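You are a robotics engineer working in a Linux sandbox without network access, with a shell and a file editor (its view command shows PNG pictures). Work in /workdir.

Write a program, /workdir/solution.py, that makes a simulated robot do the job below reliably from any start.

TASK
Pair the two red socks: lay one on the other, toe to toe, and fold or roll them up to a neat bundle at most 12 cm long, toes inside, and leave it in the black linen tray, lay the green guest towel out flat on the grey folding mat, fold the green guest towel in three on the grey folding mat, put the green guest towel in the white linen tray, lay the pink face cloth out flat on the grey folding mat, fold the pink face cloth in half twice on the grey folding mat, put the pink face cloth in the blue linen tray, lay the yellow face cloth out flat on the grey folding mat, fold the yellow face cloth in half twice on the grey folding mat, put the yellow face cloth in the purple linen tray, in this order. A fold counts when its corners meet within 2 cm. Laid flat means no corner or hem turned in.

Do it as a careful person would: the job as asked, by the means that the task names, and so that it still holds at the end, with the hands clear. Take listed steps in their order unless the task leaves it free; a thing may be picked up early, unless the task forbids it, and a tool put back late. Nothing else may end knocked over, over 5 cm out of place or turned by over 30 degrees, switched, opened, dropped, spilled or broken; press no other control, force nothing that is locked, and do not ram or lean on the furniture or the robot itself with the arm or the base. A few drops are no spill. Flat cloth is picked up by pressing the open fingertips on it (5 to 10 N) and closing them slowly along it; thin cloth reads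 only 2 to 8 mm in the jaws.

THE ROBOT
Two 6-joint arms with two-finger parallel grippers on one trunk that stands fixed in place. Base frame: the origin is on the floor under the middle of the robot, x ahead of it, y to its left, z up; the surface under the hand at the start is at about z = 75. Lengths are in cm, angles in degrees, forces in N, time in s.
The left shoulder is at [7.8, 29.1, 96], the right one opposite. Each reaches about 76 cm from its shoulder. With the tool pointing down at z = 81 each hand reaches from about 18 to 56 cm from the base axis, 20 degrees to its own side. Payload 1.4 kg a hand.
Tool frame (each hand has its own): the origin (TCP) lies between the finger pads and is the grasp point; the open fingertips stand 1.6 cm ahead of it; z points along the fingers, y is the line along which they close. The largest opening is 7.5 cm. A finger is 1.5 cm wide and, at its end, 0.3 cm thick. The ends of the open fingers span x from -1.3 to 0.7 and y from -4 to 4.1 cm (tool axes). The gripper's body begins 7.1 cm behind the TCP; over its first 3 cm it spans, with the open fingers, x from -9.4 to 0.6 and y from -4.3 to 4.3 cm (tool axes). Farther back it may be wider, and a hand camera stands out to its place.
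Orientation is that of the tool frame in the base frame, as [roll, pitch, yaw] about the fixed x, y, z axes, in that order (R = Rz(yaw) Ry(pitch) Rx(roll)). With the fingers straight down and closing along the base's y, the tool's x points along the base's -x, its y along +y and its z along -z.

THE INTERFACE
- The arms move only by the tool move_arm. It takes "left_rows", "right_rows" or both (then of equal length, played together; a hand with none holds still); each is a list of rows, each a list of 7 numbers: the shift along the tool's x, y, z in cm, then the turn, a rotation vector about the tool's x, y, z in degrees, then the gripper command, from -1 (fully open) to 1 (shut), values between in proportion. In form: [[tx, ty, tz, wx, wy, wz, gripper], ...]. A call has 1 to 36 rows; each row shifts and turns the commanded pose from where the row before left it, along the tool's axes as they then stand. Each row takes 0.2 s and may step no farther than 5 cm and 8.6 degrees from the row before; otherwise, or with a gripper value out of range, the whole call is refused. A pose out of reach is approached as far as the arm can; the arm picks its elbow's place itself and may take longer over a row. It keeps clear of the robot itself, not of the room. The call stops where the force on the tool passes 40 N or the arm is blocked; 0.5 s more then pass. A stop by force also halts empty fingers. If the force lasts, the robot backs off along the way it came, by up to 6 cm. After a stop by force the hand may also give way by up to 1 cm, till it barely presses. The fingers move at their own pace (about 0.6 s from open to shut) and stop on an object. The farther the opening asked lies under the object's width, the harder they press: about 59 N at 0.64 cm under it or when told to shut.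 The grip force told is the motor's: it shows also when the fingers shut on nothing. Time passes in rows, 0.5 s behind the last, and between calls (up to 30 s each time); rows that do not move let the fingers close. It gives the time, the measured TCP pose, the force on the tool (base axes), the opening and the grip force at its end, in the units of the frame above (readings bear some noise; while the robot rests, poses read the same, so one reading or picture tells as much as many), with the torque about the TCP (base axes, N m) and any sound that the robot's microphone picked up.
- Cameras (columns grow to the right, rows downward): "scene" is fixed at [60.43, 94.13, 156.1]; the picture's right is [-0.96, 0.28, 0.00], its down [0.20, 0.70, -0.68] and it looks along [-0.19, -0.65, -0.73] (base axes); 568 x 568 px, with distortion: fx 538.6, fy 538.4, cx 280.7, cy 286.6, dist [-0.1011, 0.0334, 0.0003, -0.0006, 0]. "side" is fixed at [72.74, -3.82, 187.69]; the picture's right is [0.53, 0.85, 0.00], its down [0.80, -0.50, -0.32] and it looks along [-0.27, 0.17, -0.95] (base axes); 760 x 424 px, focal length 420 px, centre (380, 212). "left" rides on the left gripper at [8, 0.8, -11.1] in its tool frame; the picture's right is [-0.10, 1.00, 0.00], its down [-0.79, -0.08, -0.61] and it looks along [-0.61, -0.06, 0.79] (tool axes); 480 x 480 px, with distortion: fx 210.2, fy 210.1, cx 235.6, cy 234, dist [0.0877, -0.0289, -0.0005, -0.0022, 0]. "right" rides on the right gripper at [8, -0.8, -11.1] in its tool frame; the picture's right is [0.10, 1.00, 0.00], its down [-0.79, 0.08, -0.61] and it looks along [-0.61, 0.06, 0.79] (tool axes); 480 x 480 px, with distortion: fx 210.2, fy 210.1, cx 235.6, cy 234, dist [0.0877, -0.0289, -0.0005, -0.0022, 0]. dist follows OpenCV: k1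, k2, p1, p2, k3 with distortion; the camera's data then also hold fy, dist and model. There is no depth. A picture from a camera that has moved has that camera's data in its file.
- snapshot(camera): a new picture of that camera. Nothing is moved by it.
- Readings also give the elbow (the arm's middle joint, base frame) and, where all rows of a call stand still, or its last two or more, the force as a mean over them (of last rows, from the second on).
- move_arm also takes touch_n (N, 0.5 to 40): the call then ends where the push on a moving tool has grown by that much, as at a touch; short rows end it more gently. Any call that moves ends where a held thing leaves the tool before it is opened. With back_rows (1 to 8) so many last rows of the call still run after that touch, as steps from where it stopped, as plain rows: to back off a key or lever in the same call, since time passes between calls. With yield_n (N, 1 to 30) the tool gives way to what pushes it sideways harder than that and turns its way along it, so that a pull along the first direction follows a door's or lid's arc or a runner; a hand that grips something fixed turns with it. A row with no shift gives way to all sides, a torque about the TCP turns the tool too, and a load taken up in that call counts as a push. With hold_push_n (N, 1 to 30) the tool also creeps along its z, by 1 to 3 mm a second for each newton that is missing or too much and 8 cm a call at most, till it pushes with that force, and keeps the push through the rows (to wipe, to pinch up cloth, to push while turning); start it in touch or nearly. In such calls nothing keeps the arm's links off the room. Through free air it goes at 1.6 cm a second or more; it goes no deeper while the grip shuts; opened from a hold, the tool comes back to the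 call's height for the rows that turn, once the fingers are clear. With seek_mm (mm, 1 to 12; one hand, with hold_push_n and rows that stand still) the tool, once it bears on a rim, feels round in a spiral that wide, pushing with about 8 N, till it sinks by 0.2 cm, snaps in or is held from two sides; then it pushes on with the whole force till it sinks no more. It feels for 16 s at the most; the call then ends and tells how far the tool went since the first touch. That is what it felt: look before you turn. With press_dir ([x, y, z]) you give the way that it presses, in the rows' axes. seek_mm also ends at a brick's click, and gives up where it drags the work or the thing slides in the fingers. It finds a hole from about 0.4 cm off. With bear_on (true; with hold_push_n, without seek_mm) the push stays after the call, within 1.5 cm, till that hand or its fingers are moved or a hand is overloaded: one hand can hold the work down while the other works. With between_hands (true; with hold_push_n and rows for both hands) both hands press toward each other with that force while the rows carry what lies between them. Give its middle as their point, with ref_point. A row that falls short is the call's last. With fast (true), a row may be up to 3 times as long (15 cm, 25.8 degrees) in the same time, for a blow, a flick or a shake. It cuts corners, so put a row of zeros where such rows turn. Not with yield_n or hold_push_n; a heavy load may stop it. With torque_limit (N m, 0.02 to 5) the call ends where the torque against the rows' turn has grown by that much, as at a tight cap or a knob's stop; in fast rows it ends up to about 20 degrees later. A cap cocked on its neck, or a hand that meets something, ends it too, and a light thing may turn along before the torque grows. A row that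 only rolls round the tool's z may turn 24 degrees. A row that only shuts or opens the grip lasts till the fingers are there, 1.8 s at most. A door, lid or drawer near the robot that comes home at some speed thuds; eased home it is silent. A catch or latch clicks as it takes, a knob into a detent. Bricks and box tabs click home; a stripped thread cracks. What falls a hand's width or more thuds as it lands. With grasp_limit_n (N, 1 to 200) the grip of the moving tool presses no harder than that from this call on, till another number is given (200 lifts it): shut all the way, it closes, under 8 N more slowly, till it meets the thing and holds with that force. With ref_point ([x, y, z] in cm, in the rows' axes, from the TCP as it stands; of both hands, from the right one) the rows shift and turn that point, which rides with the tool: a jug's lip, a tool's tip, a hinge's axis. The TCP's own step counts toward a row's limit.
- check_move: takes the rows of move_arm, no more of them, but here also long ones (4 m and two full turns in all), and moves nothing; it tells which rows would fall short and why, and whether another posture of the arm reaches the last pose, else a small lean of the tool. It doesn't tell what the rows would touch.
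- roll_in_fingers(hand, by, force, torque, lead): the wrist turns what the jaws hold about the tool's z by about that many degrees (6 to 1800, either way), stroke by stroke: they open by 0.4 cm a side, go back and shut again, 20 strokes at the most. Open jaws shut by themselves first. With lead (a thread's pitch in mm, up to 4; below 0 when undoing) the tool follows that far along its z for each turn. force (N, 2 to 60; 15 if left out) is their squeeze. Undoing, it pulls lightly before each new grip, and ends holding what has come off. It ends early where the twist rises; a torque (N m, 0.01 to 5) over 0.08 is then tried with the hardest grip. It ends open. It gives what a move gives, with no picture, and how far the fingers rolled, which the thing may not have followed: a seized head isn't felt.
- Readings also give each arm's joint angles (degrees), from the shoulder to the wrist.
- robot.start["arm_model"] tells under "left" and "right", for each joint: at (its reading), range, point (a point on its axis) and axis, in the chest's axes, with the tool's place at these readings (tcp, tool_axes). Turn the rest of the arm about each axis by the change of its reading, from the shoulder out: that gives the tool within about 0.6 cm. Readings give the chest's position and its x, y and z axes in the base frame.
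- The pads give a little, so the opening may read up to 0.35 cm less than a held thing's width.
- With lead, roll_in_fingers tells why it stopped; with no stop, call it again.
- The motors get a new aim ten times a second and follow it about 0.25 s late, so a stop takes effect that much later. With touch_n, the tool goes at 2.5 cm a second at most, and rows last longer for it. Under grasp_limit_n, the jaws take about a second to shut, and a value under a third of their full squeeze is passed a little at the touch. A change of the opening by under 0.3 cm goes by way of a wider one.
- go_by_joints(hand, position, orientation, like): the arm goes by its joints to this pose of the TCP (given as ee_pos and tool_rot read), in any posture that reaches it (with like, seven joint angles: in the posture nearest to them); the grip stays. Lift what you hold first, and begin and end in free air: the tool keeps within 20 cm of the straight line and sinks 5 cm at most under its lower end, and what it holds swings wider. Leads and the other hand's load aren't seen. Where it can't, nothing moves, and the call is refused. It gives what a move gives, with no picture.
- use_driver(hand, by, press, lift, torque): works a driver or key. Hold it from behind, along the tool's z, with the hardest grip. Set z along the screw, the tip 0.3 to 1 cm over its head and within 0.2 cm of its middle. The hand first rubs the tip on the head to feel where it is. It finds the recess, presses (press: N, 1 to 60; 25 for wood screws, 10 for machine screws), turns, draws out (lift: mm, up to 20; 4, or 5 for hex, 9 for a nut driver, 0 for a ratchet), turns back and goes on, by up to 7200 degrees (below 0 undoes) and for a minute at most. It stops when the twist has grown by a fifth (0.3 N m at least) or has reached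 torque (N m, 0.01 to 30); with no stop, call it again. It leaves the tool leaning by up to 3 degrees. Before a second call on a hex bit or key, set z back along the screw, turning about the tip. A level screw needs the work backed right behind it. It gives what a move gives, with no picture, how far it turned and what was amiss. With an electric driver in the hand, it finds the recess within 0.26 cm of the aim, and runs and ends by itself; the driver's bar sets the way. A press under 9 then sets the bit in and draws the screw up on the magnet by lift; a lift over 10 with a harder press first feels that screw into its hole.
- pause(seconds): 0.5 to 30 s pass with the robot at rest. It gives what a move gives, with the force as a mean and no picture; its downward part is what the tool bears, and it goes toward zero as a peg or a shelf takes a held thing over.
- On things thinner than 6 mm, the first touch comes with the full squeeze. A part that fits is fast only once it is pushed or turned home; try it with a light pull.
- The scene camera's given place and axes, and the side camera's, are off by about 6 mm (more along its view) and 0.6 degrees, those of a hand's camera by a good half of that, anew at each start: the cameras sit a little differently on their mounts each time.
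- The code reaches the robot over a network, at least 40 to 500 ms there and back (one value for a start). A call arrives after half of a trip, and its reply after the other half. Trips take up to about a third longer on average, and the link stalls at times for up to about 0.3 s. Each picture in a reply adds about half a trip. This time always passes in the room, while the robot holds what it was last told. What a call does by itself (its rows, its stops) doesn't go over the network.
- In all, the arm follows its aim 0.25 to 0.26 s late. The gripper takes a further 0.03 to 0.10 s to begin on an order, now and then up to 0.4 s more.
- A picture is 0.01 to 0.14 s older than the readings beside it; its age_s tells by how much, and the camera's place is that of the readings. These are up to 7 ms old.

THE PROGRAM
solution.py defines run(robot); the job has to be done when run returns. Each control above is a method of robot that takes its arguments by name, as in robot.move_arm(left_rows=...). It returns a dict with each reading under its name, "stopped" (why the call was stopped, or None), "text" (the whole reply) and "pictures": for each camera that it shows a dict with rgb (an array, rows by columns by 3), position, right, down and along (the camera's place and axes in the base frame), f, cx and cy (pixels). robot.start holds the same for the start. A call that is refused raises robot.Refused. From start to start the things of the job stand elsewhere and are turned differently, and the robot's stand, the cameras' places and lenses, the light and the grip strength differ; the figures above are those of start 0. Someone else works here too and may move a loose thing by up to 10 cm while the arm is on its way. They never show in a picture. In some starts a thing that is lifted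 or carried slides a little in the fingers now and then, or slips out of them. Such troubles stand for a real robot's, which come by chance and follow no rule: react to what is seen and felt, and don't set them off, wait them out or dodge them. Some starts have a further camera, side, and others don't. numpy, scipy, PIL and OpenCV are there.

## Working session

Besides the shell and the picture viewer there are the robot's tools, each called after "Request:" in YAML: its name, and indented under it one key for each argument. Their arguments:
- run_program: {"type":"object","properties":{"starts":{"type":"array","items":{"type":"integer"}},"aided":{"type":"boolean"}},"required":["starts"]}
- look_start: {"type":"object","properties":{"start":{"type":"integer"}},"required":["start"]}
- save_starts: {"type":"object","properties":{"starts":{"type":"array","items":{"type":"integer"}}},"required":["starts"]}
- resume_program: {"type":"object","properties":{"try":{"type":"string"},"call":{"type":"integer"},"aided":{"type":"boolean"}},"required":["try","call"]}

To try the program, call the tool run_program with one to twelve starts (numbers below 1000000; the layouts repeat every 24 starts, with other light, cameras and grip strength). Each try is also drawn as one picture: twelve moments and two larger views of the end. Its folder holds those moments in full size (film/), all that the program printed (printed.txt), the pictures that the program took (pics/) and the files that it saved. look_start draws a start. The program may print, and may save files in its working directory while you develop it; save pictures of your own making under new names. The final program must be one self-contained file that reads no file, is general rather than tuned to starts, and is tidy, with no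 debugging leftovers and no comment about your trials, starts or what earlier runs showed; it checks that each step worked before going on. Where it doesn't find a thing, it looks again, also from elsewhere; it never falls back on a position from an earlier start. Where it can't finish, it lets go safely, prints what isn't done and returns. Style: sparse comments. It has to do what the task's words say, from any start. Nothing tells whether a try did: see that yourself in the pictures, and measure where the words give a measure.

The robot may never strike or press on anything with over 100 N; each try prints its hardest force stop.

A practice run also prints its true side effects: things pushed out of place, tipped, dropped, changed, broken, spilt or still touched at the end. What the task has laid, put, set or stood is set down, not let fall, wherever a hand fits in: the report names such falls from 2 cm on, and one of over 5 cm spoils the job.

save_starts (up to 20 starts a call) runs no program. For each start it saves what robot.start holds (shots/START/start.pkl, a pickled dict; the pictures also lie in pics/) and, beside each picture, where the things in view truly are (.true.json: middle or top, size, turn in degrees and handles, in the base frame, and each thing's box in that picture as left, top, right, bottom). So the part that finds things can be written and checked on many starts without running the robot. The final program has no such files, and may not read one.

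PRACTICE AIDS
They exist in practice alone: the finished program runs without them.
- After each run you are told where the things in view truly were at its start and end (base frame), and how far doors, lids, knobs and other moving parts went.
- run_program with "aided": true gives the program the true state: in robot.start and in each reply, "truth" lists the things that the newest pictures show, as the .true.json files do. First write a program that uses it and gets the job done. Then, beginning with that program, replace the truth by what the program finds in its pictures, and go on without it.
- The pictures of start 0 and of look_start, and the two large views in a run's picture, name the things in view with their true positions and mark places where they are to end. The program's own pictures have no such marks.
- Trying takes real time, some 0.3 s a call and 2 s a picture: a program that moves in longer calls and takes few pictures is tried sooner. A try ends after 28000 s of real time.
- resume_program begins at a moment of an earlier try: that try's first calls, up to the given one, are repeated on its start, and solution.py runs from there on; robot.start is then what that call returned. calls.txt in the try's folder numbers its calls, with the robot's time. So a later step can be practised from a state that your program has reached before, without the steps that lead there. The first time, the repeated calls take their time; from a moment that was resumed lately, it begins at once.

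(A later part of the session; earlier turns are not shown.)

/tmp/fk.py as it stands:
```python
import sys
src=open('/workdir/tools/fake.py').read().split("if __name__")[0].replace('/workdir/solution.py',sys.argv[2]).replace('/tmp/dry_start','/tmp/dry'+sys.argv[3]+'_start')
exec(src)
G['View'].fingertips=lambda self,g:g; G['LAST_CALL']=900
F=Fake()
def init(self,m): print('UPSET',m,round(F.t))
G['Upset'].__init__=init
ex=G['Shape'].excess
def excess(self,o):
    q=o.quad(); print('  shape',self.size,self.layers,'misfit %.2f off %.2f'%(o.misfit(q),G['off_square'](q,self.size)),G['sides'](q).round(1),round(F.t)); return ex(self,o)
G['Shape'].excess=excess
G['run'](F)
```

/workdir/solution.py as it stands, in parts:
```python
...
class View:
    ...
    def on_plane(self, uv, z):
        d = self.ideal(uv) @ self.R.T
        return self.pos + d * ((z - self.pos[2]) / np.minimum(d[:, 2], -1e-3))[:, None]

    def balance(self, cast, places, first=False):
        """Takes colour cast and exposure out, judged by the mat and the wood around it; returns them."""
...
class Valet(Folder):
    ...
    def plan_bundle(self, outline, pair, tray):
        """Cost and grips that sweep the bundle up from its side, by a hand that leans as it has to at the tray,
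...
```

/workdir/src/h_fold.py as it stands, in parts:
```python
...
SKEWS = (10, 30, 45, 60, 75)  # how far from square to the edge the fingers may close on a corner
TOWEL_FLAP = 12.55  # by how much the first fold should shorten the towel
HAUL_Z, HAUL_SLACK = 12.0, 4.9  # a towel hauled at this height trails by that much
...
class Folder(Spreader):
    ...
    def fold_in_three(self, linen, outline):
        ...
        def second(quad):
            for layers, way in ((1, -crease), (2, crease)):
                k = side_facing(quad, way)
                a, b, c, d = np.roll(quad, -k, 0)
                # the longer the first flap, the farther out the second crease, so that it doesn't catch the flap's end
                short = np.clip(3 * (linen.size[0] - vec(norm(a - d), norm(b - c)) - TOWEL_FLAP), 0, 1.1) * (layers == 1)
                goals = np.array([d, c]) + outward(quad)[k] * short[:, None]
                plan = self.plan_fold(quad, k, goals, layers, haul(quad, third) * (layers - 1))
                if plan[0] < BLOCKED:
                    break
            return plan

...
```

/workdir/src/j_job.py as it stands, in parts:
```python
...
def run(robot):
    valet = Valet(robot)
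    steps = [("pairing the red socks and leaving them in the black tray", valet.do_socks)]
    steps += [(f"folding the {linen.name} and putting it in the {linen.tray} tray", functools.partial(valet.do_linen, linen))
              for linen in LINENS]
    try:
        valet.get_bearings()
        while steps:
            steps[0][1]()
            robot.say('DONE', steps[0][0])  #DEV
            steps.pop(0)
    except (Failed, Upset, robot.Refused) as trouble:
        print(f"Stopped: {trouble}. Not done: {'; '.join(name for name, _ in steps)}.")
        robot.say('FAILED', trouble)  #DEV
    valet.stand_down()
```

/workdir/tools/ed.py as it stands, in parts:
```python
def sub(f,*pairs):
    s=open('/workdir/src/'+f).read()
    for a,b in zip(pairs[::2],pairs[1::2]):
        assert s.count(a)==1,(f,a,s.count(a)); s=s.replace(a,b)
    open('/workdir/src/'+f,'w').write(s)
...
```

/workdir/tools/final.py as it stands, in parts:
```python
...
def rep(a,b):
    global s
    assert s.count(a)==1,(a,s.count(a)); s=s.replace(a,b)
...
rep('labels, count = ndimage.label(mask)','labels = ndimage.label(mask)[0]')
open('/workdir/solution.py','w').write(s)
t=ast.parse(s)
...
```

```bash
cd /workdir; export OMP_NUM_THREADS=1; cat > /tmp/e2.py <<'EOF'
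exec(open('/workdir/tools/ed.py').read())
sub('h_fold.py','- TOWEL_FLAP), 0, 1.1)','- TOWEL_FLAP), 0, 0.9)','TOWEL_FLAP = 12.55  # by how much the first fold should shorten the towel','TOWEL_FLAP = 12.55  # a first fold that shortens the towel by more makes a long flap')
sub('j_job.py','except (Failed, Upset, robot.Refused) as trouble:','except Exception as trouble:')
s=open('/workdir/tools/final.py').read()
s=s.replace("open('/workdir/solution.py','w')","""rep('cost, grips, way = self.plan_bundle(outline, pair, tray)','grips, way = self.plan_bundle(outline, pair, tray)[1:]')
rep(s[s.index('    def on_plane('):s.index('    def balance(')],'')
open('/workdir/solution.py','w')""")
open('/workdir/tools/final.py','w').write(s)
EOF
python3 /tmp/e2.py; python3 tools/final.py; rm -rf src_043; cp -r src src_043; cp solution.py /workdir/src_043/final_solution.py; md5sum solution.py
sed -i "s/G\['LAST_CALL'\]=900/G['LAST_CALL']=900; G['Shape'].excess=lambda s,o:-1; G['Tray'].beyond0=G['Tray'].beyond/" /tmp/fk.py
timeout 150 python3 /tmp/fk.py 0 /workdir/solution.py b 2>&1 | tail -30; grep -n "#" solution.py | cut -c1-150
```

```text
1803 lines; robot uses: ['move_arm', 'snapshot', 'start'] longest 149
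a903973f35f596b681e9b4ca15c8f6d1  solution.py
  shape (26.3, 25.5) 2 misfit 0.40 off 1.49 [24.8 24.1 24.9 24.6] 165
  shape (26.1, 13.2) 3 misfit 0.35 off 1.58 [24.6 12.3 24.5 13.2] 197
  shape (26.1, 13.4) 3 misfit 0.40 off 1.58 [12.5 24.5 12.5 24.5] 227
  shape (26.1, 13.4) 3 misfit 0.40 off 1.58 [12.5 24.5 12.5 24.5] 227
  shape (25.5, 12.2) 2 misfit 1.44 off 1.28 [11.8 25.2 13.  24.2] 290
  shape (12.8, 12.8) 4 misfit 1.06 off 0.79 [12.  12.5 12.9 12.2] 308
  shape (12.8, 12.8) 4 misfit 1.03 off 0.60 [12.2 12.6 12.8 12.3] 343
UPSET the pink face cloth isn't in its tray 343
  shape (25.5, 12.2) 2 misfit 1.55 off 1.15 [25.5 13.  24.4 11.9] 423
  shape (12.8, 12.8) 4 misfit 1.17 off 0.66 [12.1 12.8 13.  12.2] 441
  shape (12.8, 12.8) 4 misfit 1.03 off 0.86 [12.1 12.8 13.  11.9] 476
UPSET the pink face cloth isn't in its tray 476
  shape (25.5, 12.2) 2 misfit 1.48 off 1.42 [11.9 25.2 12.8 24.1] 554
  shape (12.8, 12.8) 4 misfit 0.89 off 0.77 [12.  12.5 12.7 12.2] 572
  shape (12.8, 12.8) 4 misfit 0.89 off 0.71 [12.1 12.6 12.6 12.1] 607
UPSET the pink face cloth isn't in its tray 607
  shape (25.5, 12.2) 2 misfit 1.65 off 1.34 [12.  25.7 13.1 24.2] 684
  shape (12.8, 12.8) 4 misfit 1.14 off 0.61 [12.2 12.8 13.  12.2] 701
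  shape (12.8, 12.8) 4 misfit 0.86 off 0.80 [12.5 12.8 12.6 12. ] 737
UPSET the pink face cloth isn't in its tray 737
  shape (25.5, 12.2) 2 misfit 1.47 off 1.47 [11.9 25.5 12.9 24. ] 814
  shape (12.8, 12.8) 4 misfit 0.81 off 0.81 [12.2 12.6 12.6 12. ] 832
  shape (12.8, 12.8) 4 misfit 0.88 off 0.79 [12.1 12.5 12.7 12. ] 867
UPSET the pink face cloth isn't in its tray 867
  shape (25.5, 12.2) 2 misfit 1.48 off 1.13 [11.8 25.4 13.  24.4] 944
  shape (12.8, 12.8) 4 misfit 1.01 off 0.67 [12.1 12.4 12.8 12.3] 962
  shape (12.8, 12.8) 4 misfit 0.86 off 0.81 [12.3 12.5 12.9 12. ] 997
UPSET the pink face cloth isn't in its tray 997
Stopped: the time has run out over the pink face cloth. Not done: folding the pink face cloth and putting it in the blue tray; folding the yellow face cloth and putting it in the purple tray.
27:# ---------------------------------------------------------------- geometry
90:# ---------------------------------------------------------------- arm
94:PLATE = vec(15.4, 41.5, 85.5)  # how far the robot's base plate reaches in x, y and z
96:# the hand as balls in tool axes: place, radius toward the robot's body, radius toward the other arm, lowest height
164:# ---------------------------------------------------------------- pictures
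169:# log(R/G), log(B/G) against the grey of the mat
175:# how well a log brightness, taken against the mat's, suits each kind of grey
179:# outlines of the two open fingers about their tips, in the left camera's picture
285:# ---------------------------------------------------------------- calibration
395:# ---------------------------------------------------------------- motion
398:BLOCKED = 10.0  # plans that cost this much can't be carried out
400:# tilts (about x and y) and spins (about z) by which a carrying hand may depart from the axes wished for
478:    # planning
546:    # moving
644:# ---------------------------------------------------------------- shapes
647:STEP = 0.25  # spacing of an outline's points
873:# ---------------------------------------------------------------- handling cloth
951:        self.stacked = []  # where the cloth's corners were last laid on each other
976:    # looking
1074:    # pinching
1177:# ---------------------------------------------------------------- laying out
1179:CORNER_BITE = 3.0  # from a corner's tip to the inner finger
1180:COMB = 2.6  # how far a corner is stroked out as it is let go
1181:LAST_CALL = 2000.0  # after this time nothing is laid out any more
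1209:            # with the outer finger clear of the mat only the top layer is swept up
1375:# ---------------------------------------------------------------- folding and putting away
1377:BITE = 2.6  # from the cloth's edge to the inner finger
1379:SKEWS = (10, 30, 45, 60, 75)  # how far from square to the edge the fingers may close on a corner
1380:TOWEL_FLAP = 12.55  # a first fold that shortens the towel by more makes a long flap
1381:HAUL_Z, HAUL_SLACK = 12.0, 4.9  # a towel hauled at this height trails by that much
1495:            # set off toward the side that stays put, the top layer comes out even when it has gone round the second fold
1526:                # the longer the first flap, the farther out the second crease, so that it doesn't catch the flap's end
1616:# ---------------------------------------------------------------- socks
1780:# ---------------------------------------------------------------- the job
```

```bash
cd /workdir; export OMP_NUM_THREADS=1; sed -i "s/G\['LAST_CALL'\]=900/G['LAST_CALL']=330/; s/G\['side_facing'\]//" /tmp/fk.py
sed -i "s/G\['sides'\](q).round(1),round(F.t))/G['sides'](q).round(1),round(F.t),o.centre.round(1))/" /tmp/fk.py
cat >> /tmp/fk.py <<'EOF'
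print([(t['name'],t['top'],t['yaw']) for t in F.T if t['name'].startswith('linen')])
EOF
sed -i "s/^G\['run'\](F)/li=G['Folder'].lay_in\ndef lay_in(self,grips,tray,way,hang,layers):\n    g,=grips.values(); print('   lay',tray.centre.round(1),g.ends.round(1),way,hang,g.spot.dip,g.spot.turn); li(self,grips,tray,way,hang,layers); print('   tip',self.tip(*grips).round(1))\nG['Folder'].lay_in=lay_in\nG['run'](F)/" /tmp/fk.py
(timeout 100 python3 -u /tmp/fk.py 0 /tmp/old.py a > /tmp/f0.txt 2>&1 &) ; timeout 100 python3 -u /tmp/fk.py 0 /workdir/solution.py b > /tmp/f5.txt 2>&1; sleep 4; head -n 40 /tmp/f0.txt /tmp/f5.txt | cut -c1-330
```

```text
==> /tmp/f0.txt <==
   lay [71.  40.3] [69.3 38.6] 47.62143670758596 5.5 22.0 94.91077459623371
   tip [69.  40.5 82.3]
  shape (26.3, 25.5) 2 misfit 0.39 off 1.49 [24.8 24.7 24.9 24.9] 165 [38.1  2.9]
  shape (26.1, 13.2) 3 misfit 0.25 off 1.78 [24.6 12.8 24.3 13.4] 196 [38.4 -2.9]
   lay [33.8 38.5] [24.4 38.6] -178.6176176310599 20.335870902601254 16.0 -0.19171706646238817
   tip [25.1 38.6 82. ]
  shape (26.1, 13.4) 3 misfit 0.36 off 1.76 [12.9 24.3 13.1 24.6] 226 [32.5 37.4]
  shape (26.1, 13.4) 3 misfit 0.36 off 1.76 [12.9 24.3 13.1 24.6] 226 [32.5 37.4]
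  shape (25.5, 12.2) 2 misfit 1.64 off 1.16 [11.9 25.6 13.1 24.3] 290 [31.9  5.1]
  shape (12.8, 12.8) 4 misfit 0.84 off 0.80 [12.3 12.8 12.8 12. ] 308 [31.9 -1.6]
   lay [25.6 57.4] [25.8 60.6] 85.25265224020494 8.456161668573712 40.0 -5.804784408480401
   tip [26.  63.  82.3]
  shape (12.8, 12.8) 4 misfit 1.16 off 0.74 [12.1 12.8 13.1 12.1] 343 [32.1 -1.5]
UPSET the pink face cloth isn't in its tray 343
Stopped: the time has run out over the pink face cloth. Not done: folding the pink face cloth and putting it in the blue tray; folding the yellow face cloth and putting it in the purple tray.
[('linen sock', [71.2, 40.1, 75.4], 102.0), ('linen towel', [33.0, 38.7, 75.4], -90.0), ('linen pink', [26.0, 57.1, 75.4], -94.0), ('linen yellow', [44.0, 56.4, 75.4], -90.0)]

==> /tmp/f5.txt <==
   lay [71.  40.3] [69.3 38.6] 47.62143670758596 5.5 22.0 94.91077459623371
   tip [69.  40.5 82.3]
  shape (26.3, 25.5) 2 misfit 0.35 off 1.68 [24.3 24.8 24.4 24.6] 164 [37.8  2.7]
  shape (26.1, 13.2) 3 misfit 0.37 off 1.92 [12.3 24.2 13.  24.5] 195 [37.8 -3.2]
   lay [33.8 38.5] [24.8 38.6] 181.608485261654 20.190078366013836 16.0 3.692482368183903
   tip [24.9 38.6 82. ]
  shape (26.1, 13.4) 3 misfit 0.27 off 1.83 [12.4 24.3 12.6 24.4] 226 [32.8 37.5]
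  shape (26.1, 13.4) 3 misfit 0.27 off 1.83 [12.4 24.3 12.6 24.4] 226 [32.8 37.5]
  shape (25.5, 12.2) 2 misfit 1.45 off 1.20 [11.9 25.3 12.9 24.3] 290 [32.  5.]
  shape (12.8, 12.8) 4 misfit 0.98 off 0.64 [12.2 12.4 12.8 12.3] 308 [32.1 -1.8]
   lay [25.6 57.4] [25.8 60.3] 86.685799770652 8.1327278242532 40.0 -6.203650656854251
   tip [25.9 61.7 82.3]
  shape (12.8, 12.8) 4 misfit 0.95 off 0.69 [12.1 12.5 12.8 12.3] 343 [32.4 -1.6]
UPSET the pink face cloth isn't in its tray 343
Stopped: the time has run out over the pink face cloth. Not done: folding the pink face cloth and putting it in the blue tray; folding the yellow face cloth and putting it in the purple tray.
[('linen sock', [71.2, 40.1, 75.4], 102.0), ('linen towel', [33.0, 38.7, 75.4], -90.0), ('linen pink', [26.0, 57.1, 75.4], -94.0), ('linen yellow', [44.0, 56.4, 75.4], -90.0)]
```

Request:
run_program:
  starts: [219,222,223,224,226,227,229,231,232,234,236,239]
  aided: false

```text
start 219: the program ran to its end; ended at 1160 s after 487 calls; force stops 0; side effects: none; picture: runs/043_start219/film.png
truly, at the start (base frame, cm): linen sock top [63.9, 17.2, 75.4], turned 68.0 degrees; red sock middle [28.0, -18.2, 75.7], its own corners (two of the hem, then the upper outer ends) [[22.1, -31.5, 75.8], [34.4, -20.1, 75.8], [29.9, -3.1, 75.8], [24.5, -4.9, 76.0]], the middle of its top edge [27.1, -20.9, 75.4], 100% lying open; red sock middle [43.4, -18.2, 75.7], its own corners (two of the hem, then the upper outer ends) [[37.3, -31.5, 75.8], [49.8, -20.1, 75.8], [45.4, -3.1, 75.9], [40.0, -4.9, 76.0]], the middle of its top edge [42.5, -20.9, 75.4], 100% lying open; green guest towel middle [64.3, -11.5, 77.7], its own corners [[64.8, -4.9, 75.3], [72.6, -11.1, 75.8], [56.6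, -21.8, 75.4], [67.5, -5.0, 80.3]], 21% lying open; grey folding mat top [34.0, -17.8, 75.3], turned 90.0 degrees; linen towel top [33.0, 13.7, 75.4], turned -90.0 degrees; pink face cloth middle [32.4, -50.8, 76.9], its own corners [[25.0, -45.8, 76.0], [29.5, -53.1, 75.3], [28.9, -61.4, 75.5], [29.0, -41.9, 76.3]], 29% lying open; linen pink top [26.0, 31.4, 75.4], turned -90.0 degrees; yellow face cloth middle [59.5, -42.9, 76.9], its own corners [[66.6, -35.5, 75.3], [67.0, -44.9, 75.5], [62.6, -55.1, 76.6], [58.3, -34.1, 75.3]], 34% lying open; linen yellow top [44.0, 31.4, 75.4], turned -90.0 degrees; white linen tray middle [33.0, 13.7, 76.5], turned -90.0 degrees; blue linen tray middle [26.0, 31.4, 76.5], turned -90.0 degrees; purple linen tray middle [44.0, 31.4, 76.5], turned -90.0 degrees
truly, at the end (base frame, cm): linen sock top [63.9, 17.2, 75.4], turned 68.0 degrees; red sock middle [64.1, 16.3, 77.2], its own corners (two of the hem, then the upper outer ends) [[65.3, 14.2, 76.8], [62.1, 21.5, 78.6], [61.1, 18.7, 75.8], [60.7, 13.1, 75.7]], the middle of its top edge [60.1, 14.9, 77.7], 38% lying open; red sock middle [64.0, 15.7, 77.1], its own corners (two of the hem, then the upper outer ends) [[60.4, 17.1, 76.7], [60.4, 19.7, 77.8], [60.8, 18.2, 76.0], [60.5, 13.7, 76.7]], the middle of its top edge [63.2, 13.8, 77.4], 27% lying open; green guest towel middle [33.2, 13.3, 76.4], its own corners [[46.2, 17.8, 78.2], [21.9, 19.6, 79.0], [20.2, 9.9, 76.3], [45.0, 6.9, 77.2]], 34% lying open; grey folding mat top [34.0, -17.8, 75.3], turned 90.0 degrees; linen towel top [33.0, 13.7, 75.4], turned -90.0 degrees; pink face cloth middle [25.4, 30.3, 76.7], its own corners [[19.2, 26.9, 77.7], [19.3, 24.8, 75.7], [19.1, 24.1, 76.7], [19.5, 25.0, 77.1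]], 26% lying open; linen pink top [26.0, 31.4, 75.4], turned -90.0 degrees; yellow face cloth middle [43.7, 30.7, 76.7], its own corners [[38.2, 24.6, 75.7], [39.5, 24.2, 78.9], [38.2, 25.3, 77.1], [37.8, 26.4, 77.6]], 27% lying open; linen yellow top [44.0, 31.4, 75.4], turned -90.0 degrees; address label middle [37.5, 48.0, 82.5], turned -90.0 degrees; blue linen tray middle [26.0, 31.4, 76.5], turned -90.0 degrees; label feeder middle [40.1, 48.0, 78.7], turned -90.0 degrees; red tape gun middle [35.3, 62.9, 77.9], turned 2.0 degrees; purple linen tray middle [44.0, 31.4, 76.5], turned -90.0 degrees; brown carton right bottom flap middle [25.7, 79.5, 75.4], turned to -0.0 degrees (shut 90.0, open 0.0)
truly, parts that move: brown carton right bottom flap turns from 90 (shut) to 0 (open) degrees: -0 at the start, -0 to -0 on the way, -0 at the end; brown carton right wall turns from 90 (shut) to 0 (open) degrees: 2 at the start, 2 to 2 on the way, 2 at the end; brown carton back bottom flap turns from 90 (shut) to 0 (open) degrees: 0 at the start, 0 to 0 on the way, 0 at the end; brown carton back wall turns from 90 (shut) to 0 (open) degrees: 178 at the start, 178 to 178 on the way, 178 at the end

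start 222: the program ran to its end; ended at 326 s after 136 calls; force stops 0; side effects: none; picture: runs/043_start222/film.png
truly, at the start (base frame, cm): linen sock top [67.7, 37.4, 75.4], turned 50.0 degrees; red sock middle [27.4, 6.4, 75.7], its own corners (two of the hem, then the upper outer ends) [[20.0, -6.1, 75.8], [33.5, 4.0, 75.8], [30.8, 21.3, 75.8], [25.3, 20.0, 76.0]], the middle of its top edge [26.1, 3.9, 75.4], 100% lying open; red sock middle [43.3, 4.6, 75.7], its own corners (two of the hem, then the upper outer ends) [[37.3, -8.6, 75.8], [49.7, 2.8, 75.8], [45.3, 19.7, 75.8], [39.9, 18.0, 76.0]], the middle of its top edge [42.4, 1.9, 75.4], 100% lying open; green guest towel middle [61.6, 10.4, 77.0], its own corners [[64.8, 16.6, 75.3], [71.1, 9.2, 75.9], [53.0, 2.0, 75.4], [52.2, 19.9, 75.3]], 31% lying open; grey folding mat top [34.0, 2.2, 75.3], turned 90.0 degrees; linen towel top [32.4, 32.9, 75.4], turned -89.0 degrees; pink face cloth middle [38.7, -31.1, 76.9], its own corners [[31.2, -26.3, 76.1], [35.8, -33.5, 75.3], [35.5, -41.9, 75.2], [34.2, -23.3, 76.7]], 29% lying open; linen pink top [26.0, 51.4, 75.4], turned -90.0 degrees; yellow face cloth middle [61.5, -16.1, 76.5], its own corners [[70.2, -10.9, 75.7], [68.1, -21.2, 75.3], [60.7, -28.5, 75.3], [64.8, -6.5, 75.3]], 36% lying open; linen yellow top [44.5, 51.8, 75.4], turned -91.0 degrees; white linen tray middle [32.4, 32.9, 76.5], turned -89.0 degrees; blue linen tray middle [26.0, 51.4, 76.5], turned -90.0 degrees; purple linen tray middle [44.5, 51.8, 76.5], turned -91.0 degrees; black linen tray middle [67.7, 37.4, 76.5], turned 50.0 degrees
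truly, at the end (base frame, cm): linen sock top [67.7, 37.4, 75.4], turned 50.0 degrees; red sock middle [27.7, 15.7, 76.2], its own corners (two of the hem, then the upper outer ends) [[29.9, 21.8, 75.9], [31.0, 17.3, 75.6], [30.5, 6.5, 75.5], [31.2, 9.5, 75.5]], the middle of its top edge [24.1, 16.8, 76.7], 57% lying open; red sock middle [29.5, -9.9, 76.4], its own corners (two of the hem, then the upper outer ends) [[32.2, -12.3, 75.8], [31.9, -4.5, 76.9], [35.3, -11.3, 75.5], [31.4, -7.6, 75.4]], the middle of its top edge [26.3, -6.4, 75.4], 39% lying open; green guest towel middle [61.6, 10.4, 77.0], its own corners [[64.8, 16.6, 75.3], [71.1, 9.2, 75.9], [53.0, 2.0, 75.4], [52.2, 19.9, 75.3]], 31% lying open; grey folding mat top [34.0, 2.2, 75.3], turned 90.0 degrees; linen towel top [32.4, 32.9, 75.4], turned -89.0 degrees; pink face cloth middle [38.7, -31.1, 76.9], its own corners [[31.2, -26.3, 76.1], [35.8, -33.5, 75.3], [35.5, -41.9, 75.2], [34.2, -23.3, 76.7]], 29% lying open; linen pink top [26.0, 51.4, 75.4], turned -90.0 degrees; yellow face cloth middle [61.5, -16.1, 76.5], its own corners [[70.2, -10.9, 75.7], [68.1, -21.2, 75.3], [60.7, -28.5, 75.3], [64.8, -6.5, 75.3]], 36% lying open; linen yellow top [44.5, 51.8, 75.4], turned -91.0 degrees; blue linen tray middle [26.0, 51.4, 76.5], turned -90.0 degrees; white linen tray middle [32.4, 32.9, 76.5], turned -89.0 degrees; address label middle [37.5, 68.0, 82.5], turned -90.0 degrees; purple linen tray middle [44.5, 51.8, 76.5], turned -91.0 degrees; label feeder middle [40.1, 68.0, 78.7], turned -90.0 degrees; red tape gun middle [35.3, 82.9, 77.9], turned 2.0 degrees
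Stopped: the red socks won't make a neat bundle. Not done: pairing the red socks and leaving them in the black tray; folding the green guest towel and putting it in the white tray; folding the pink face cloth and putting it in the blue tray; folding the yellow face cloth and putting it in the purple tray.

start 223: the program ran to its end; ended at 1687 s after 732 calls; force stops 2, the hardest at 48 N; side effects: none; picture: runs/043_start223/film.png
truly, at the start (base frame, cm): linen sock top [65.7, 27.6, 75.4], turned -37.0 degrees; red sock middle [26.6, -8.8, 75.7], its own corners (two of the hem, then the upper outer ends) [[18.2, -20.7, 75.8], [32.5, -11.8, 75.8], [31.3, 5.6, 75.8], [25.7, 4.9, 76.0]], the middle of its top edge [25.2, -11.3, 75.4], 100% lying open; red sock middle [43.1, -11.6, 75.7], its own corners (two of the hem, then the upper outer ends) [[36.7, -24.5, 75.6], [49.4, -13.6, 75.8], [45.5, 3.4, 75.8], [40.0, 1.8, 76.0]], the middle of its top edge [42.1, -14.3, 75.4], 100% lying open; green guest towel middle [58.5, -0.9, 77.0], its own corners [[64.1, 9.4, 75.3], [68.5, -0.9, 75.9], [51.4, -9.3, 75.4], [47.0, 7.5, 75.6]], 34% lying open; grey folding mat top [34.0, -7.8, 75.3], turned 90.0 degrees; linen towel top [32.6, 23.2, 75.4], turned -91.0 degrees; pink face cloth middle [38.6, -41.1, 77.1], its own corners [[29.8, -37.6, 76.5], [35.2, -43.4, 75.3], [42.1, -40.7, 79.4], [34.2, -31.9, 76.4]], 25% lying open; linen pink top [25.4, 41.9, 75.4], turned -91.0 degrees; yellow face cloth middle [62.6, -32.4, 76.9], its own corners [[72.2, -31.2, 78.1], [68.3, -37.9, 75.3], [58.5, -44.5, 76.6], [66.4, -24.9, 75.3]], 31% lying open; linen yellow top [44.0, 41.4, 75.4], turned -90.0 degrees; white linen tray middle [32.6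, 23.2, 76.5], turned -91.0 degrees; blue linen tray middle [25.4, 41.9, 76.5], turned -91.0 degrees; purple linen tray middle [44.0, 41.4, 76.5], turned -90.0 degrees; black linen tray middle [65.7, 27.6, 76.5], turned -37.0 degrees
truly, at the end (base frame, cm): linen sock top [65.7, 27.6, 75.4], turned -37.0 degrees; red sock middle [66.0, 27.2, 77.4], its own corners (two of the hem, then the upper outer ends) [[66.6, 25.3, 77.5], [62.9, 30.7, 79.7], [62.3, 28.3, 75.6], [63.2, 23.4, 75.6]], the middle of its top edge [64.7, 25.5, 77.4], 34% lying open; red sock middle [66.3, 26.7, 77.3], its own corners (two of the hem, then the upper outer ends) [[62.8, 24.2, 77.9], [62.1, 29.3, 78.9], [62.7, 28.6, 75.7], [62.8, 23.8, 76.6]], the middle of its top edge [67.4, 26.0, 78.3], 29% lying open; green guest towel middle [33.1, 22.6, 76.7], its own corners [[43.7, 18.3, 76.4], [20.2, 19.3, 76.9], [21.4, 29.6, 78.4], [44.5, 29.1, 76.6]], 35% lying open; grey folding mat top [34.0, -7.8, 75.3], turned 90.0 degrees; linen towel top [32.6, 23.2, 75.4], turned -91.0 degrees; pink face cloth middle [25.4, 41.9, 76.7], its own corners [[18.9, 36.0, 76.0], [19.9, 34.7, 77.4], [20.6, 36.7, 77.1], [19.4, 37.9, 77.8]], 28% lying open; linen pink top [25.3, 41.9, 75.4], turned -91.0 degrees; yellow face cloth middle [43.9, 41.3, 76.9], its own corners [[39.0, 34.1, 76.2], [37.7, 37.4, 78.1], [38.0, 36.0, 77.2], [38.4, 35.7, 76.6]], 27% lying open; linen yellow top [44.0, 41.4, 75.4], turned -90.0 degrees; blue linen tray middle [25.3, 41.9, 76.5], turned -91.0 degrees; address label middle [37.5, 58.0, 82.5], turned -90.0 degrees; label feeder middle [40.1, 58.0, 78.7], turned -90.0 degrees; purple linen tray middle [44.0, 41.4, 76.5], turned -90.0 degrees; white linen tray middle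 [32.6, 23.2, 76.5], turned -91.0 degrees; red tape gun middle [35.3, 72.9, 77.9], turned 2.0 degrees
truly, parts that move: light switch rocker turns from -7 (shut) to 7 (open) degrees: -7 at the start, -7 to -7 on the way, -7 at the end; brown carton back top flap turns from 90 (shut) to 0 (open) degrees: 0 at the start, 0 to 0 on the way, 0 at the end; brown carton right wall turns from 90 (shut) to 0 (open) degrees: 2 at the start, 2 to 2 on the way, 2 at the end; brown carton right bottom flap turns from 90 (shut) to 0 (open) degrees: -0 at the start, -0 to -0 on the way, -0 at the end; brown carton back wall turns from 90 (shut) to 0 (open) degrees: 178 at the start, 178 to 178 on the way, 178 at the end

start 224: the program ran to its end; ended at 1531 s after 642 calls; force stops 0; side effects: none; picture: runs/043_start224/film.png
truly, at the start (base frame, cm): linen sock top [66.9, 27.2, 75.4], turned 122.0 degrees; red sock middle [28.3, -13.7, 75.7], its own corners (two of the hem, then the upper outer ends) [[20.9, -26.2, 75.8], [34.4, -16.2, 75.8], [31.8, 1.1, 75.8], [26.2, -0.1, 76.0]], the middle of its top edge [27.0, -16.3, 75.4], 100% lying open; red sock middle [43.4, -8.3, 75.7], its own corners (two of the hem, then the upper outer ends) [[37.3, -21.5, 75.8], [49.8, -10.1, 75.8], [45.4, 6.8, 75.9], [40.0, 5.1, 76.0]], the middle of its top edge [42.5, -11.0, 75.4], 100% lying open; green guest towel middle [64.9, 0.2, 77.0], its own corners [[72.0, 8.4, 75.3], [73.7, -2.6, 75.7], [55.1, -7.0, 75.4], [57.0, 11.6, 75.3]], 32% lying open; grey folding mat top [34.0, -7.8, 75.3], turned 90.0 degrees; linen towel top [33.0, 23.7, 75.4], turned -90.0 degrees; pink face cloth middle [34.5, -40.7, 77.1], its own corners [[25.9, -37.6, 76.6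], [31.2, -43.1, 75.3], [36.1, -39.4, 79.6], [30.2, -31.7, 75.9]], 24% lying open; linen pink top [26.0, 41.4, 75.4], turned -90.0 degrees; yellow face cloth middle [58.5, -29.1, 76.8], its own corners [[66.4, -23.5, 75.3], [66.3, -32.3, 75.3], [58.8, -42.3, 76.0], [58.9, -19.9, 76.1]], 33% lying open; linen yellow top [44.0, 41.4, 75.4], turned -90.0 degrees; white linen tray middle [33.0, 23.7, 76.5], turned -90.0 degrees; blue linen tray middle [26.0, 41.4, 76.5], turned -90.0 degrees
truly, at the end (base frame, cm): linen sock top [67.0, 27.3, 75.4], turned 122.0 degrees; red sock middle [67.6, 27.0, 77.2], its own corners (two of the hem, then the upper outer ends) [[66.3, 25.9, 76.9], [64.7, 31.1, 79.3], [64.0, 29.4, 75.6], [64.4, 24.2, 75.7]], the middle of its top edge [64.5, 24.3, 77.8], 33% lying open; red sock middle [67.7, 26.7, 77.1], its own corners (two of the hem, then the upper outer ends) [[63.7, 26.3, 77.1], [63.4, 29.3, 78.5], [64.4, 29.9, 75.7], [64.3, 25.4, 76.1]], the middle of its top edge [67.3, 24.1, 77.3], 28% lying open; green guest towel middle [32.7, 22.5, 76.5], its own corners [[20.3, 20.0, 78.0], [45.3, 16.5, 77.4], [46.6, 26.6, 77.1], [22.2, 30.3, 77.7]], 33% lying open; grey folding mat top [34.0, -7.8, 75.3], turned 90.0 degrees; linen towel top [33.0, 23.7, 75.4], turned -90.0 degrees; pink face cloth middle [26.2, 40.9, 76.7], its own corners [[20.9, 35.0, 77.7], [21.5, 34.3, 77.8], [20.3, 34.9, 75.7], [20.6, 36.9, 79.0]], 28% lying open; linen pink top [26.0, 41.4, 75.4], turned -90.0 degrees; yellow face cloth middle [44.0, 40.6, 76.8], its own corners [[38.9, 34.1, 78.1], [37.9, 34.6, 75.7], [37.3, 37.2, 77.4], [38.5, 35.4, 77.1]], 28% lying open; linen yellow top [44.0, 41.4, 75.4], turned -90.0 degrees; blue linen tray middle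 [26.0, 41.4, 76.5], turned -90.0 degrees; address label middle [37.5, 58.0, 82.5], turned -90.0 degrees; label feeder middle [40.1, 58.0, 78.7], turned -90.0 degrees; purple linen tray middle [44.0, 41.4, 76.5], turned -90.0 degrees; white linen tray middle [33.0, 23.7, 76.5], turned -90.0 degrees; red tape gun middle [35.4, 72.9, 77.9], turned 2.0 degrees
truly, parts that move: light switch rocker turns from -7 (shut) to 7 (open) degrees: -7 at the start, -7 to -7 on the way, -7 at the end

start 226: the program ran to its end; ended at 991 s after 428 calls; force stops 0; side effects: none; picture: runs/043_start226/film.png
truly, at the start (base frame, cm): linen sock top [68.3, 40.1, 75.4], turned -150.0 degrees; red sock middle [28.4, 4.6, 75.7], its own corners (two of the hem, then the upper outer ends) [[21.3, -8.2, 75.8], [34.5, 2.2, 75.8], [31.6, 19.4, 75.8], [26.0, 18.1, 76.0]], the middle of its top edge [27.2, 2.0, 75.4], 100% lying open; red sock middle [43.4, 1.8, 75.7], its own corners (two of the hem, then the upper outer ends) [[37.3, -11.5, 75.8], [49.8, -0.1, 75.8], [45.4, 16.9, 75.9], [40.0, 15.1, 76.0]], the middle of its top edge [42.5, -0.9, 75.4], 100% lying open; green guest towel middle [63.1, 10.9, 77.0], its own corners [[67.9, 19.6, 75.3], [72.8, 9.4, 75.8], [54.8, 3.1, 75.4], [52.6, 20.3, 75.3]], 33% lying open; grey folding mat top [34.0, 2.2, 75.3], turned 90.0 degrees; linen towel top [33.0, 33.7, 75.4], turned -90.0 degrees; pink face cloth middle [33.1, -30.9, 77.1], its own corners [[25.9, -24.8, 76.2], [29.5, -32.3, 75.3], [30.2, -43.0, 76.3], [29.3, -23.8, 76.9]], 28% lying open; linen pink top [23.9, 55.0, 75.4], turned -92.0 degrees; yellow face cloth middle [59.9, -17.9, 76.9], its own corners [[69.5, -17.6, 77.1], [65.0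, -24.4, 76.4], [54.9, -29.8, 76.3], [63.8, -10.3, 75.3]], 30% lying open; linen yellow top [45.0, 51.6, 75.4], turned -89.0 degrees; white linen tray middle [33.0, 33.7, 76.5], turned -90.0 degrees; blue linen tray middle [23.9, 55.0, 76.5], turned -92.0 degrees; purple linen tray middle [45.0, 51.6, 76.5], turned -89.0 degrees
truly, at the end (base frame, cm): linen sock top [68.3, 40.1, 75.4], turned -150.0 degrees; red sock middle [68.1, 39.5, 77.1], its own corners (two of the hem, then the upper outer ends) [[69.4, 39.2, 77.0], [64.8, 43.2, 77.8], [64.3, 40.5, 75.6], [65.8, 35.2, 76.0]], the middle of its top edge [65.4, 36.4, 78.2], 39% lying open; red sock middle [68.3, 39.2, 77.1], its own corners (two of the hem, then the upper outer ends) [[66.3, 39.9, 76.9], [64.2, 41.5, 78.0], [64.2, 40.8, 75.9], [64.9, 37.2, 76.1]], the middle of its top edge [67.0, 36.2, 76.7], 29% lying open; green guest towel middle [32.7, 34.0, 76.5], its own corners [[44.7, 37.8, 77.8], [20.7, 39.6, 76.6], [21.1, 28.2, 77.6], [44.3, 26.4, 76.0]], 33% lying open; grey folding mat top [34.0, 2.2, 75.3], turned 90.0 degrees; linen towel top [33.0, 33.7, 75.4], turned -90.0 degrees; pink face cloth middle [24.1, 54.2, 76.7], its own corners [[19.0, 48.0, 76.2], [17.4, 49.4, 75.7], [17.6, 50.5, 78.0], [18.0, 48.8, 76.0]], 28% lying open; linen pink top [23.9, 55.0, 75.4], turned -92.0 degrees; yellow face cloth middle [45.4, 50.9, 76.7], its own corners [[39.9, 45.0, 76.8], [40.2, 45.2, 77.6], [39.8, 44.9, 75.7], [42.1, 44.3, 78.6]], 27% lying open; linen yellow top [45.0, 51.6, 75.4], turned -89.0 degrees; blue linen tray middle [23.9, 55.0, 76.5], turned -92.0 degrees; white linen tray middle [33.0, 33.7, 76.5], turned -90.0 degrees; address label middle [37.5, 68.0, 82.5], turned -90.0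 degrees; purple linen tray middle [45.0, 51.6, 76.5], turned -89.0 degrees; label feeder middle [40.1, 68.0, 78.7], turned -90.0 degrees; red tape gun middle [35.3, 82.9, 77.9], turned 2.0 degrees
truly, parts that move: light switch rocker turns from -7 (shut) to 7 (open) degrees: -7 at the start, -7 to -7 on the way, -7 at the end; brown carton back wall turns from 90 (shut) to 0 (open) degrees: 178 at the start, 178 to 178 on the way, 178 at the end; brown carton right wall turns from 90 (shut) to 0 (open) degrees: 2 at the start, 2 to 2 on the way, 2 at the end

start 227: the program ran to its end; ended at 293 s after 107 calls; force stops 0; side effects: none; picture: runs/043_start227/film.png
truly, at the start (base frame, cm): linen sock top [68.9, 47.3, 75.4], turned -20.0 degrees; red sock middle [26.4, 4.6, 75.7], its own corners (two of the hem, then the upper outer ends) [[17.9, -7.3, 75.8], [32.3, 1.5, 75.8], [31.2, 19.0, 75.8], [25.5, 18.3, 76.0]], the middle of its top edge [25.0, 2.1, 75.4], 100% lying open; red sock middle [42.9, 3.6, 75.7], its own corners (two of the hem, then the upper outer ends) [[37.0, -9.8, 75.8], [49.3, 1.8, 75.8], [44.7, 18.7, 75.8], [39.3, 16.9, 76.0]], the middle of its top edge [42.0, 0.8, 75.4], 100% lying open; green guest towel middle [62.3, 17.3, 77.8], its own corners [[62.7, 25.3, 75.3], [70.4, 18.2, 75.8], [54.9, 6.0, 75.4], [65.6, 23.1, 80.4]], 21% lying open; grey folding mat top [34.0, 7.2, 75.3], turned 90.0 degrees; linen towel top [33.0, 38.7, 75.4], turned -90.0 degrees; pink face cloth middle [37.0, -26.8, 77.0], its own corners [[29.4, -21.9, 76.3], [33.9, -29.0, 75.3], [33.7, -37.7, 75.1], [33.2, -18.3, 76.6]], 29% lying open; linen pink top [26.0, 56.4, 75.4], turned -90.0 degrees; yellow face cloth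 middle [64.2, -10.2, 76.8], its own corners [[72.4, -4.4, 76.4], [71.8, -13.0, 76.5], [66.9, -22.4, 76.1], [63.5, -1.6, 75.3]], 31% lying open; linen yellow top [44.5, 56.7, 75.4], turned -91.0 degrees; white linen tray middle [33.0, 38.7, 76.5], turned -90.0 degrees
truly, at the end (base frame, cm): linen sock top [68.9, 47.3, 75.4], turned -20.0 degrees; red sock middle [26.4, 4.6, 75.7], its own corners (two of the hem, then the upper outer ends) [[17.9, -7.3, 75.8], [32.3, 1.5, 75.8], [31.2, 19.0, 75.8], [25.5, 18.3, 76.0]], the middle of its top edge [25.0, 2.1, 75.4], 100% lying open; red sock middle [41.4, 0.4, 76.1], its own corners (two of the hem, then the upper outer ends) [[37.1, -12.0, 75.5], [46.5, -1.7, 75.8], [42.1, 11.9, 76.4], [39.2, 11.3, 75.5]], the middle of its top edge [39.6, -1.7, 75.4], 80% lying open; green guest towel middle [62.3, 17.3, 77.8], its own corners [[62.7, 25.3, 75.3], [70.4, 18.2, 75.8], [54.9, 6.0, 75.4], [65.6, 23.1, 80.4]], 21% lying open; grey folding mat top [34.0, 7.2, 75.3], turned 90.0 degrees; linen towel top [33.0, 38.7, 75.4], turned -90.0 degrees; pink face cloth middle [37.0, -26.8, 77.0], its own corners [[29.4, -21.9, 76.3], [33.9, -29.0, 75.3], [33.7, -37.7, 75.1], [33.2, -18.3, 76.6]], 29% lying open; linen pink top [26.0, 56.4, 75.4], turned -90.0 degrees; yellow face cloth middle [64.2, -10.2, 76.8], its own corners [[72.4, -4.4, 76.4], [71.8, -13.0, 76.5], [66.9, -22.4, 76.1], [63.5, -1.6, 75.3]], 31% lying open; linen yellow top [44.5, 56.7, 75.4], turned -91.0 degrees; blue linen tray middle [26.0, 56.4, 76.5], turned -90.0 degrees; white linen tray middle [33.0, 38.7, 76.5], turned -90.0 degrees; purple linen tray middle [44.5, 56.7, 76.5], turned -91.0 degrees; address label middle [37.5, 73.0, 82.5], turned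 -90.0 degrees; label feeder middle [40.1, 73.0, 78.7], turned -90.0 degrees
Stopped: the red socks won't make a neat bundle. Not done: pairing the red socks and leaving them in the black tray; folding the green guest towel and putting it in the white tray; folding the pink face cloth and putting it in the blue tray; folding the yellow face cloth and putting it in the purple tray.

start 229: the program ran to its end; ended at 1107 s after 401 calls; force stops 2, the hardest at 40 N; side effects: none; picture: runs/043_start229/film.png
truly, at the start (base frame, cm): linen sock top [64.7, 34.2, 75.4], turned -98.0 degrees; red sock middle [25.4, 6.0, 75.7], its own corners (two of the hem, then the upper outer ends) [[18.9, -7.1, 75.8], [31.7, 3.9, 75.8], [27.9, 21.0, 75.8], [22.4, 19.4, 76.0]], the middle of its top edge [24.4, 3.3, 75.4], 100% lying open; red sock middle [41.3, -0.7, 75.7], its own corners (two of the hem, then the upper outer ends) [[34.7, -13.7, 75.8], [47.6, -2.8, 75.8], [43.9, 14.3, 75.8], [38.4, 12.8, 76.0]], the middle of its top edge [40.2, -3.3, 75.4], 100% lying open; green guest towel middle [59.1, 10.0, 77.7], its own corners [[61.0, 18.8, 75.3], [67.5, 10.4, 75.6], [50.9, -0.5, 75.7], [62.5, 16.3, 80.3]], 22% lying open; grey folding mat top [34.0, 2.2, 75.3], turned 90.0 degrees; linen towel top [33.0, 33.7, 75.4], turned -90.0 degrees; pink face cloth middle [36.1, -31.5, 77.0], its own corners [[28.5, -26.5, 76.0], [33.1, -33.5, 75.3], [30.7, -41.2, 77.1], [32.5, -22.3, 76.7]], 29% lying open; linen pink top [23.8, 53.1, 75.4], turned -89.0 degrees; yellow face cloth middle [60.9, -16.2, 76.9], its own corners [[70.7, -14.7, 76.9], [66.8, -21.4, 75.4], [56.6, -28.0, 76.3], [64.2, -8.7, 75.4]], 31% lying open; linen yellow top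 [42.9, 51.9, 75.4], turned -91.0 degrees; white linen tray middle [33.0, 33.7, 76.5], turned -90.0 degrees
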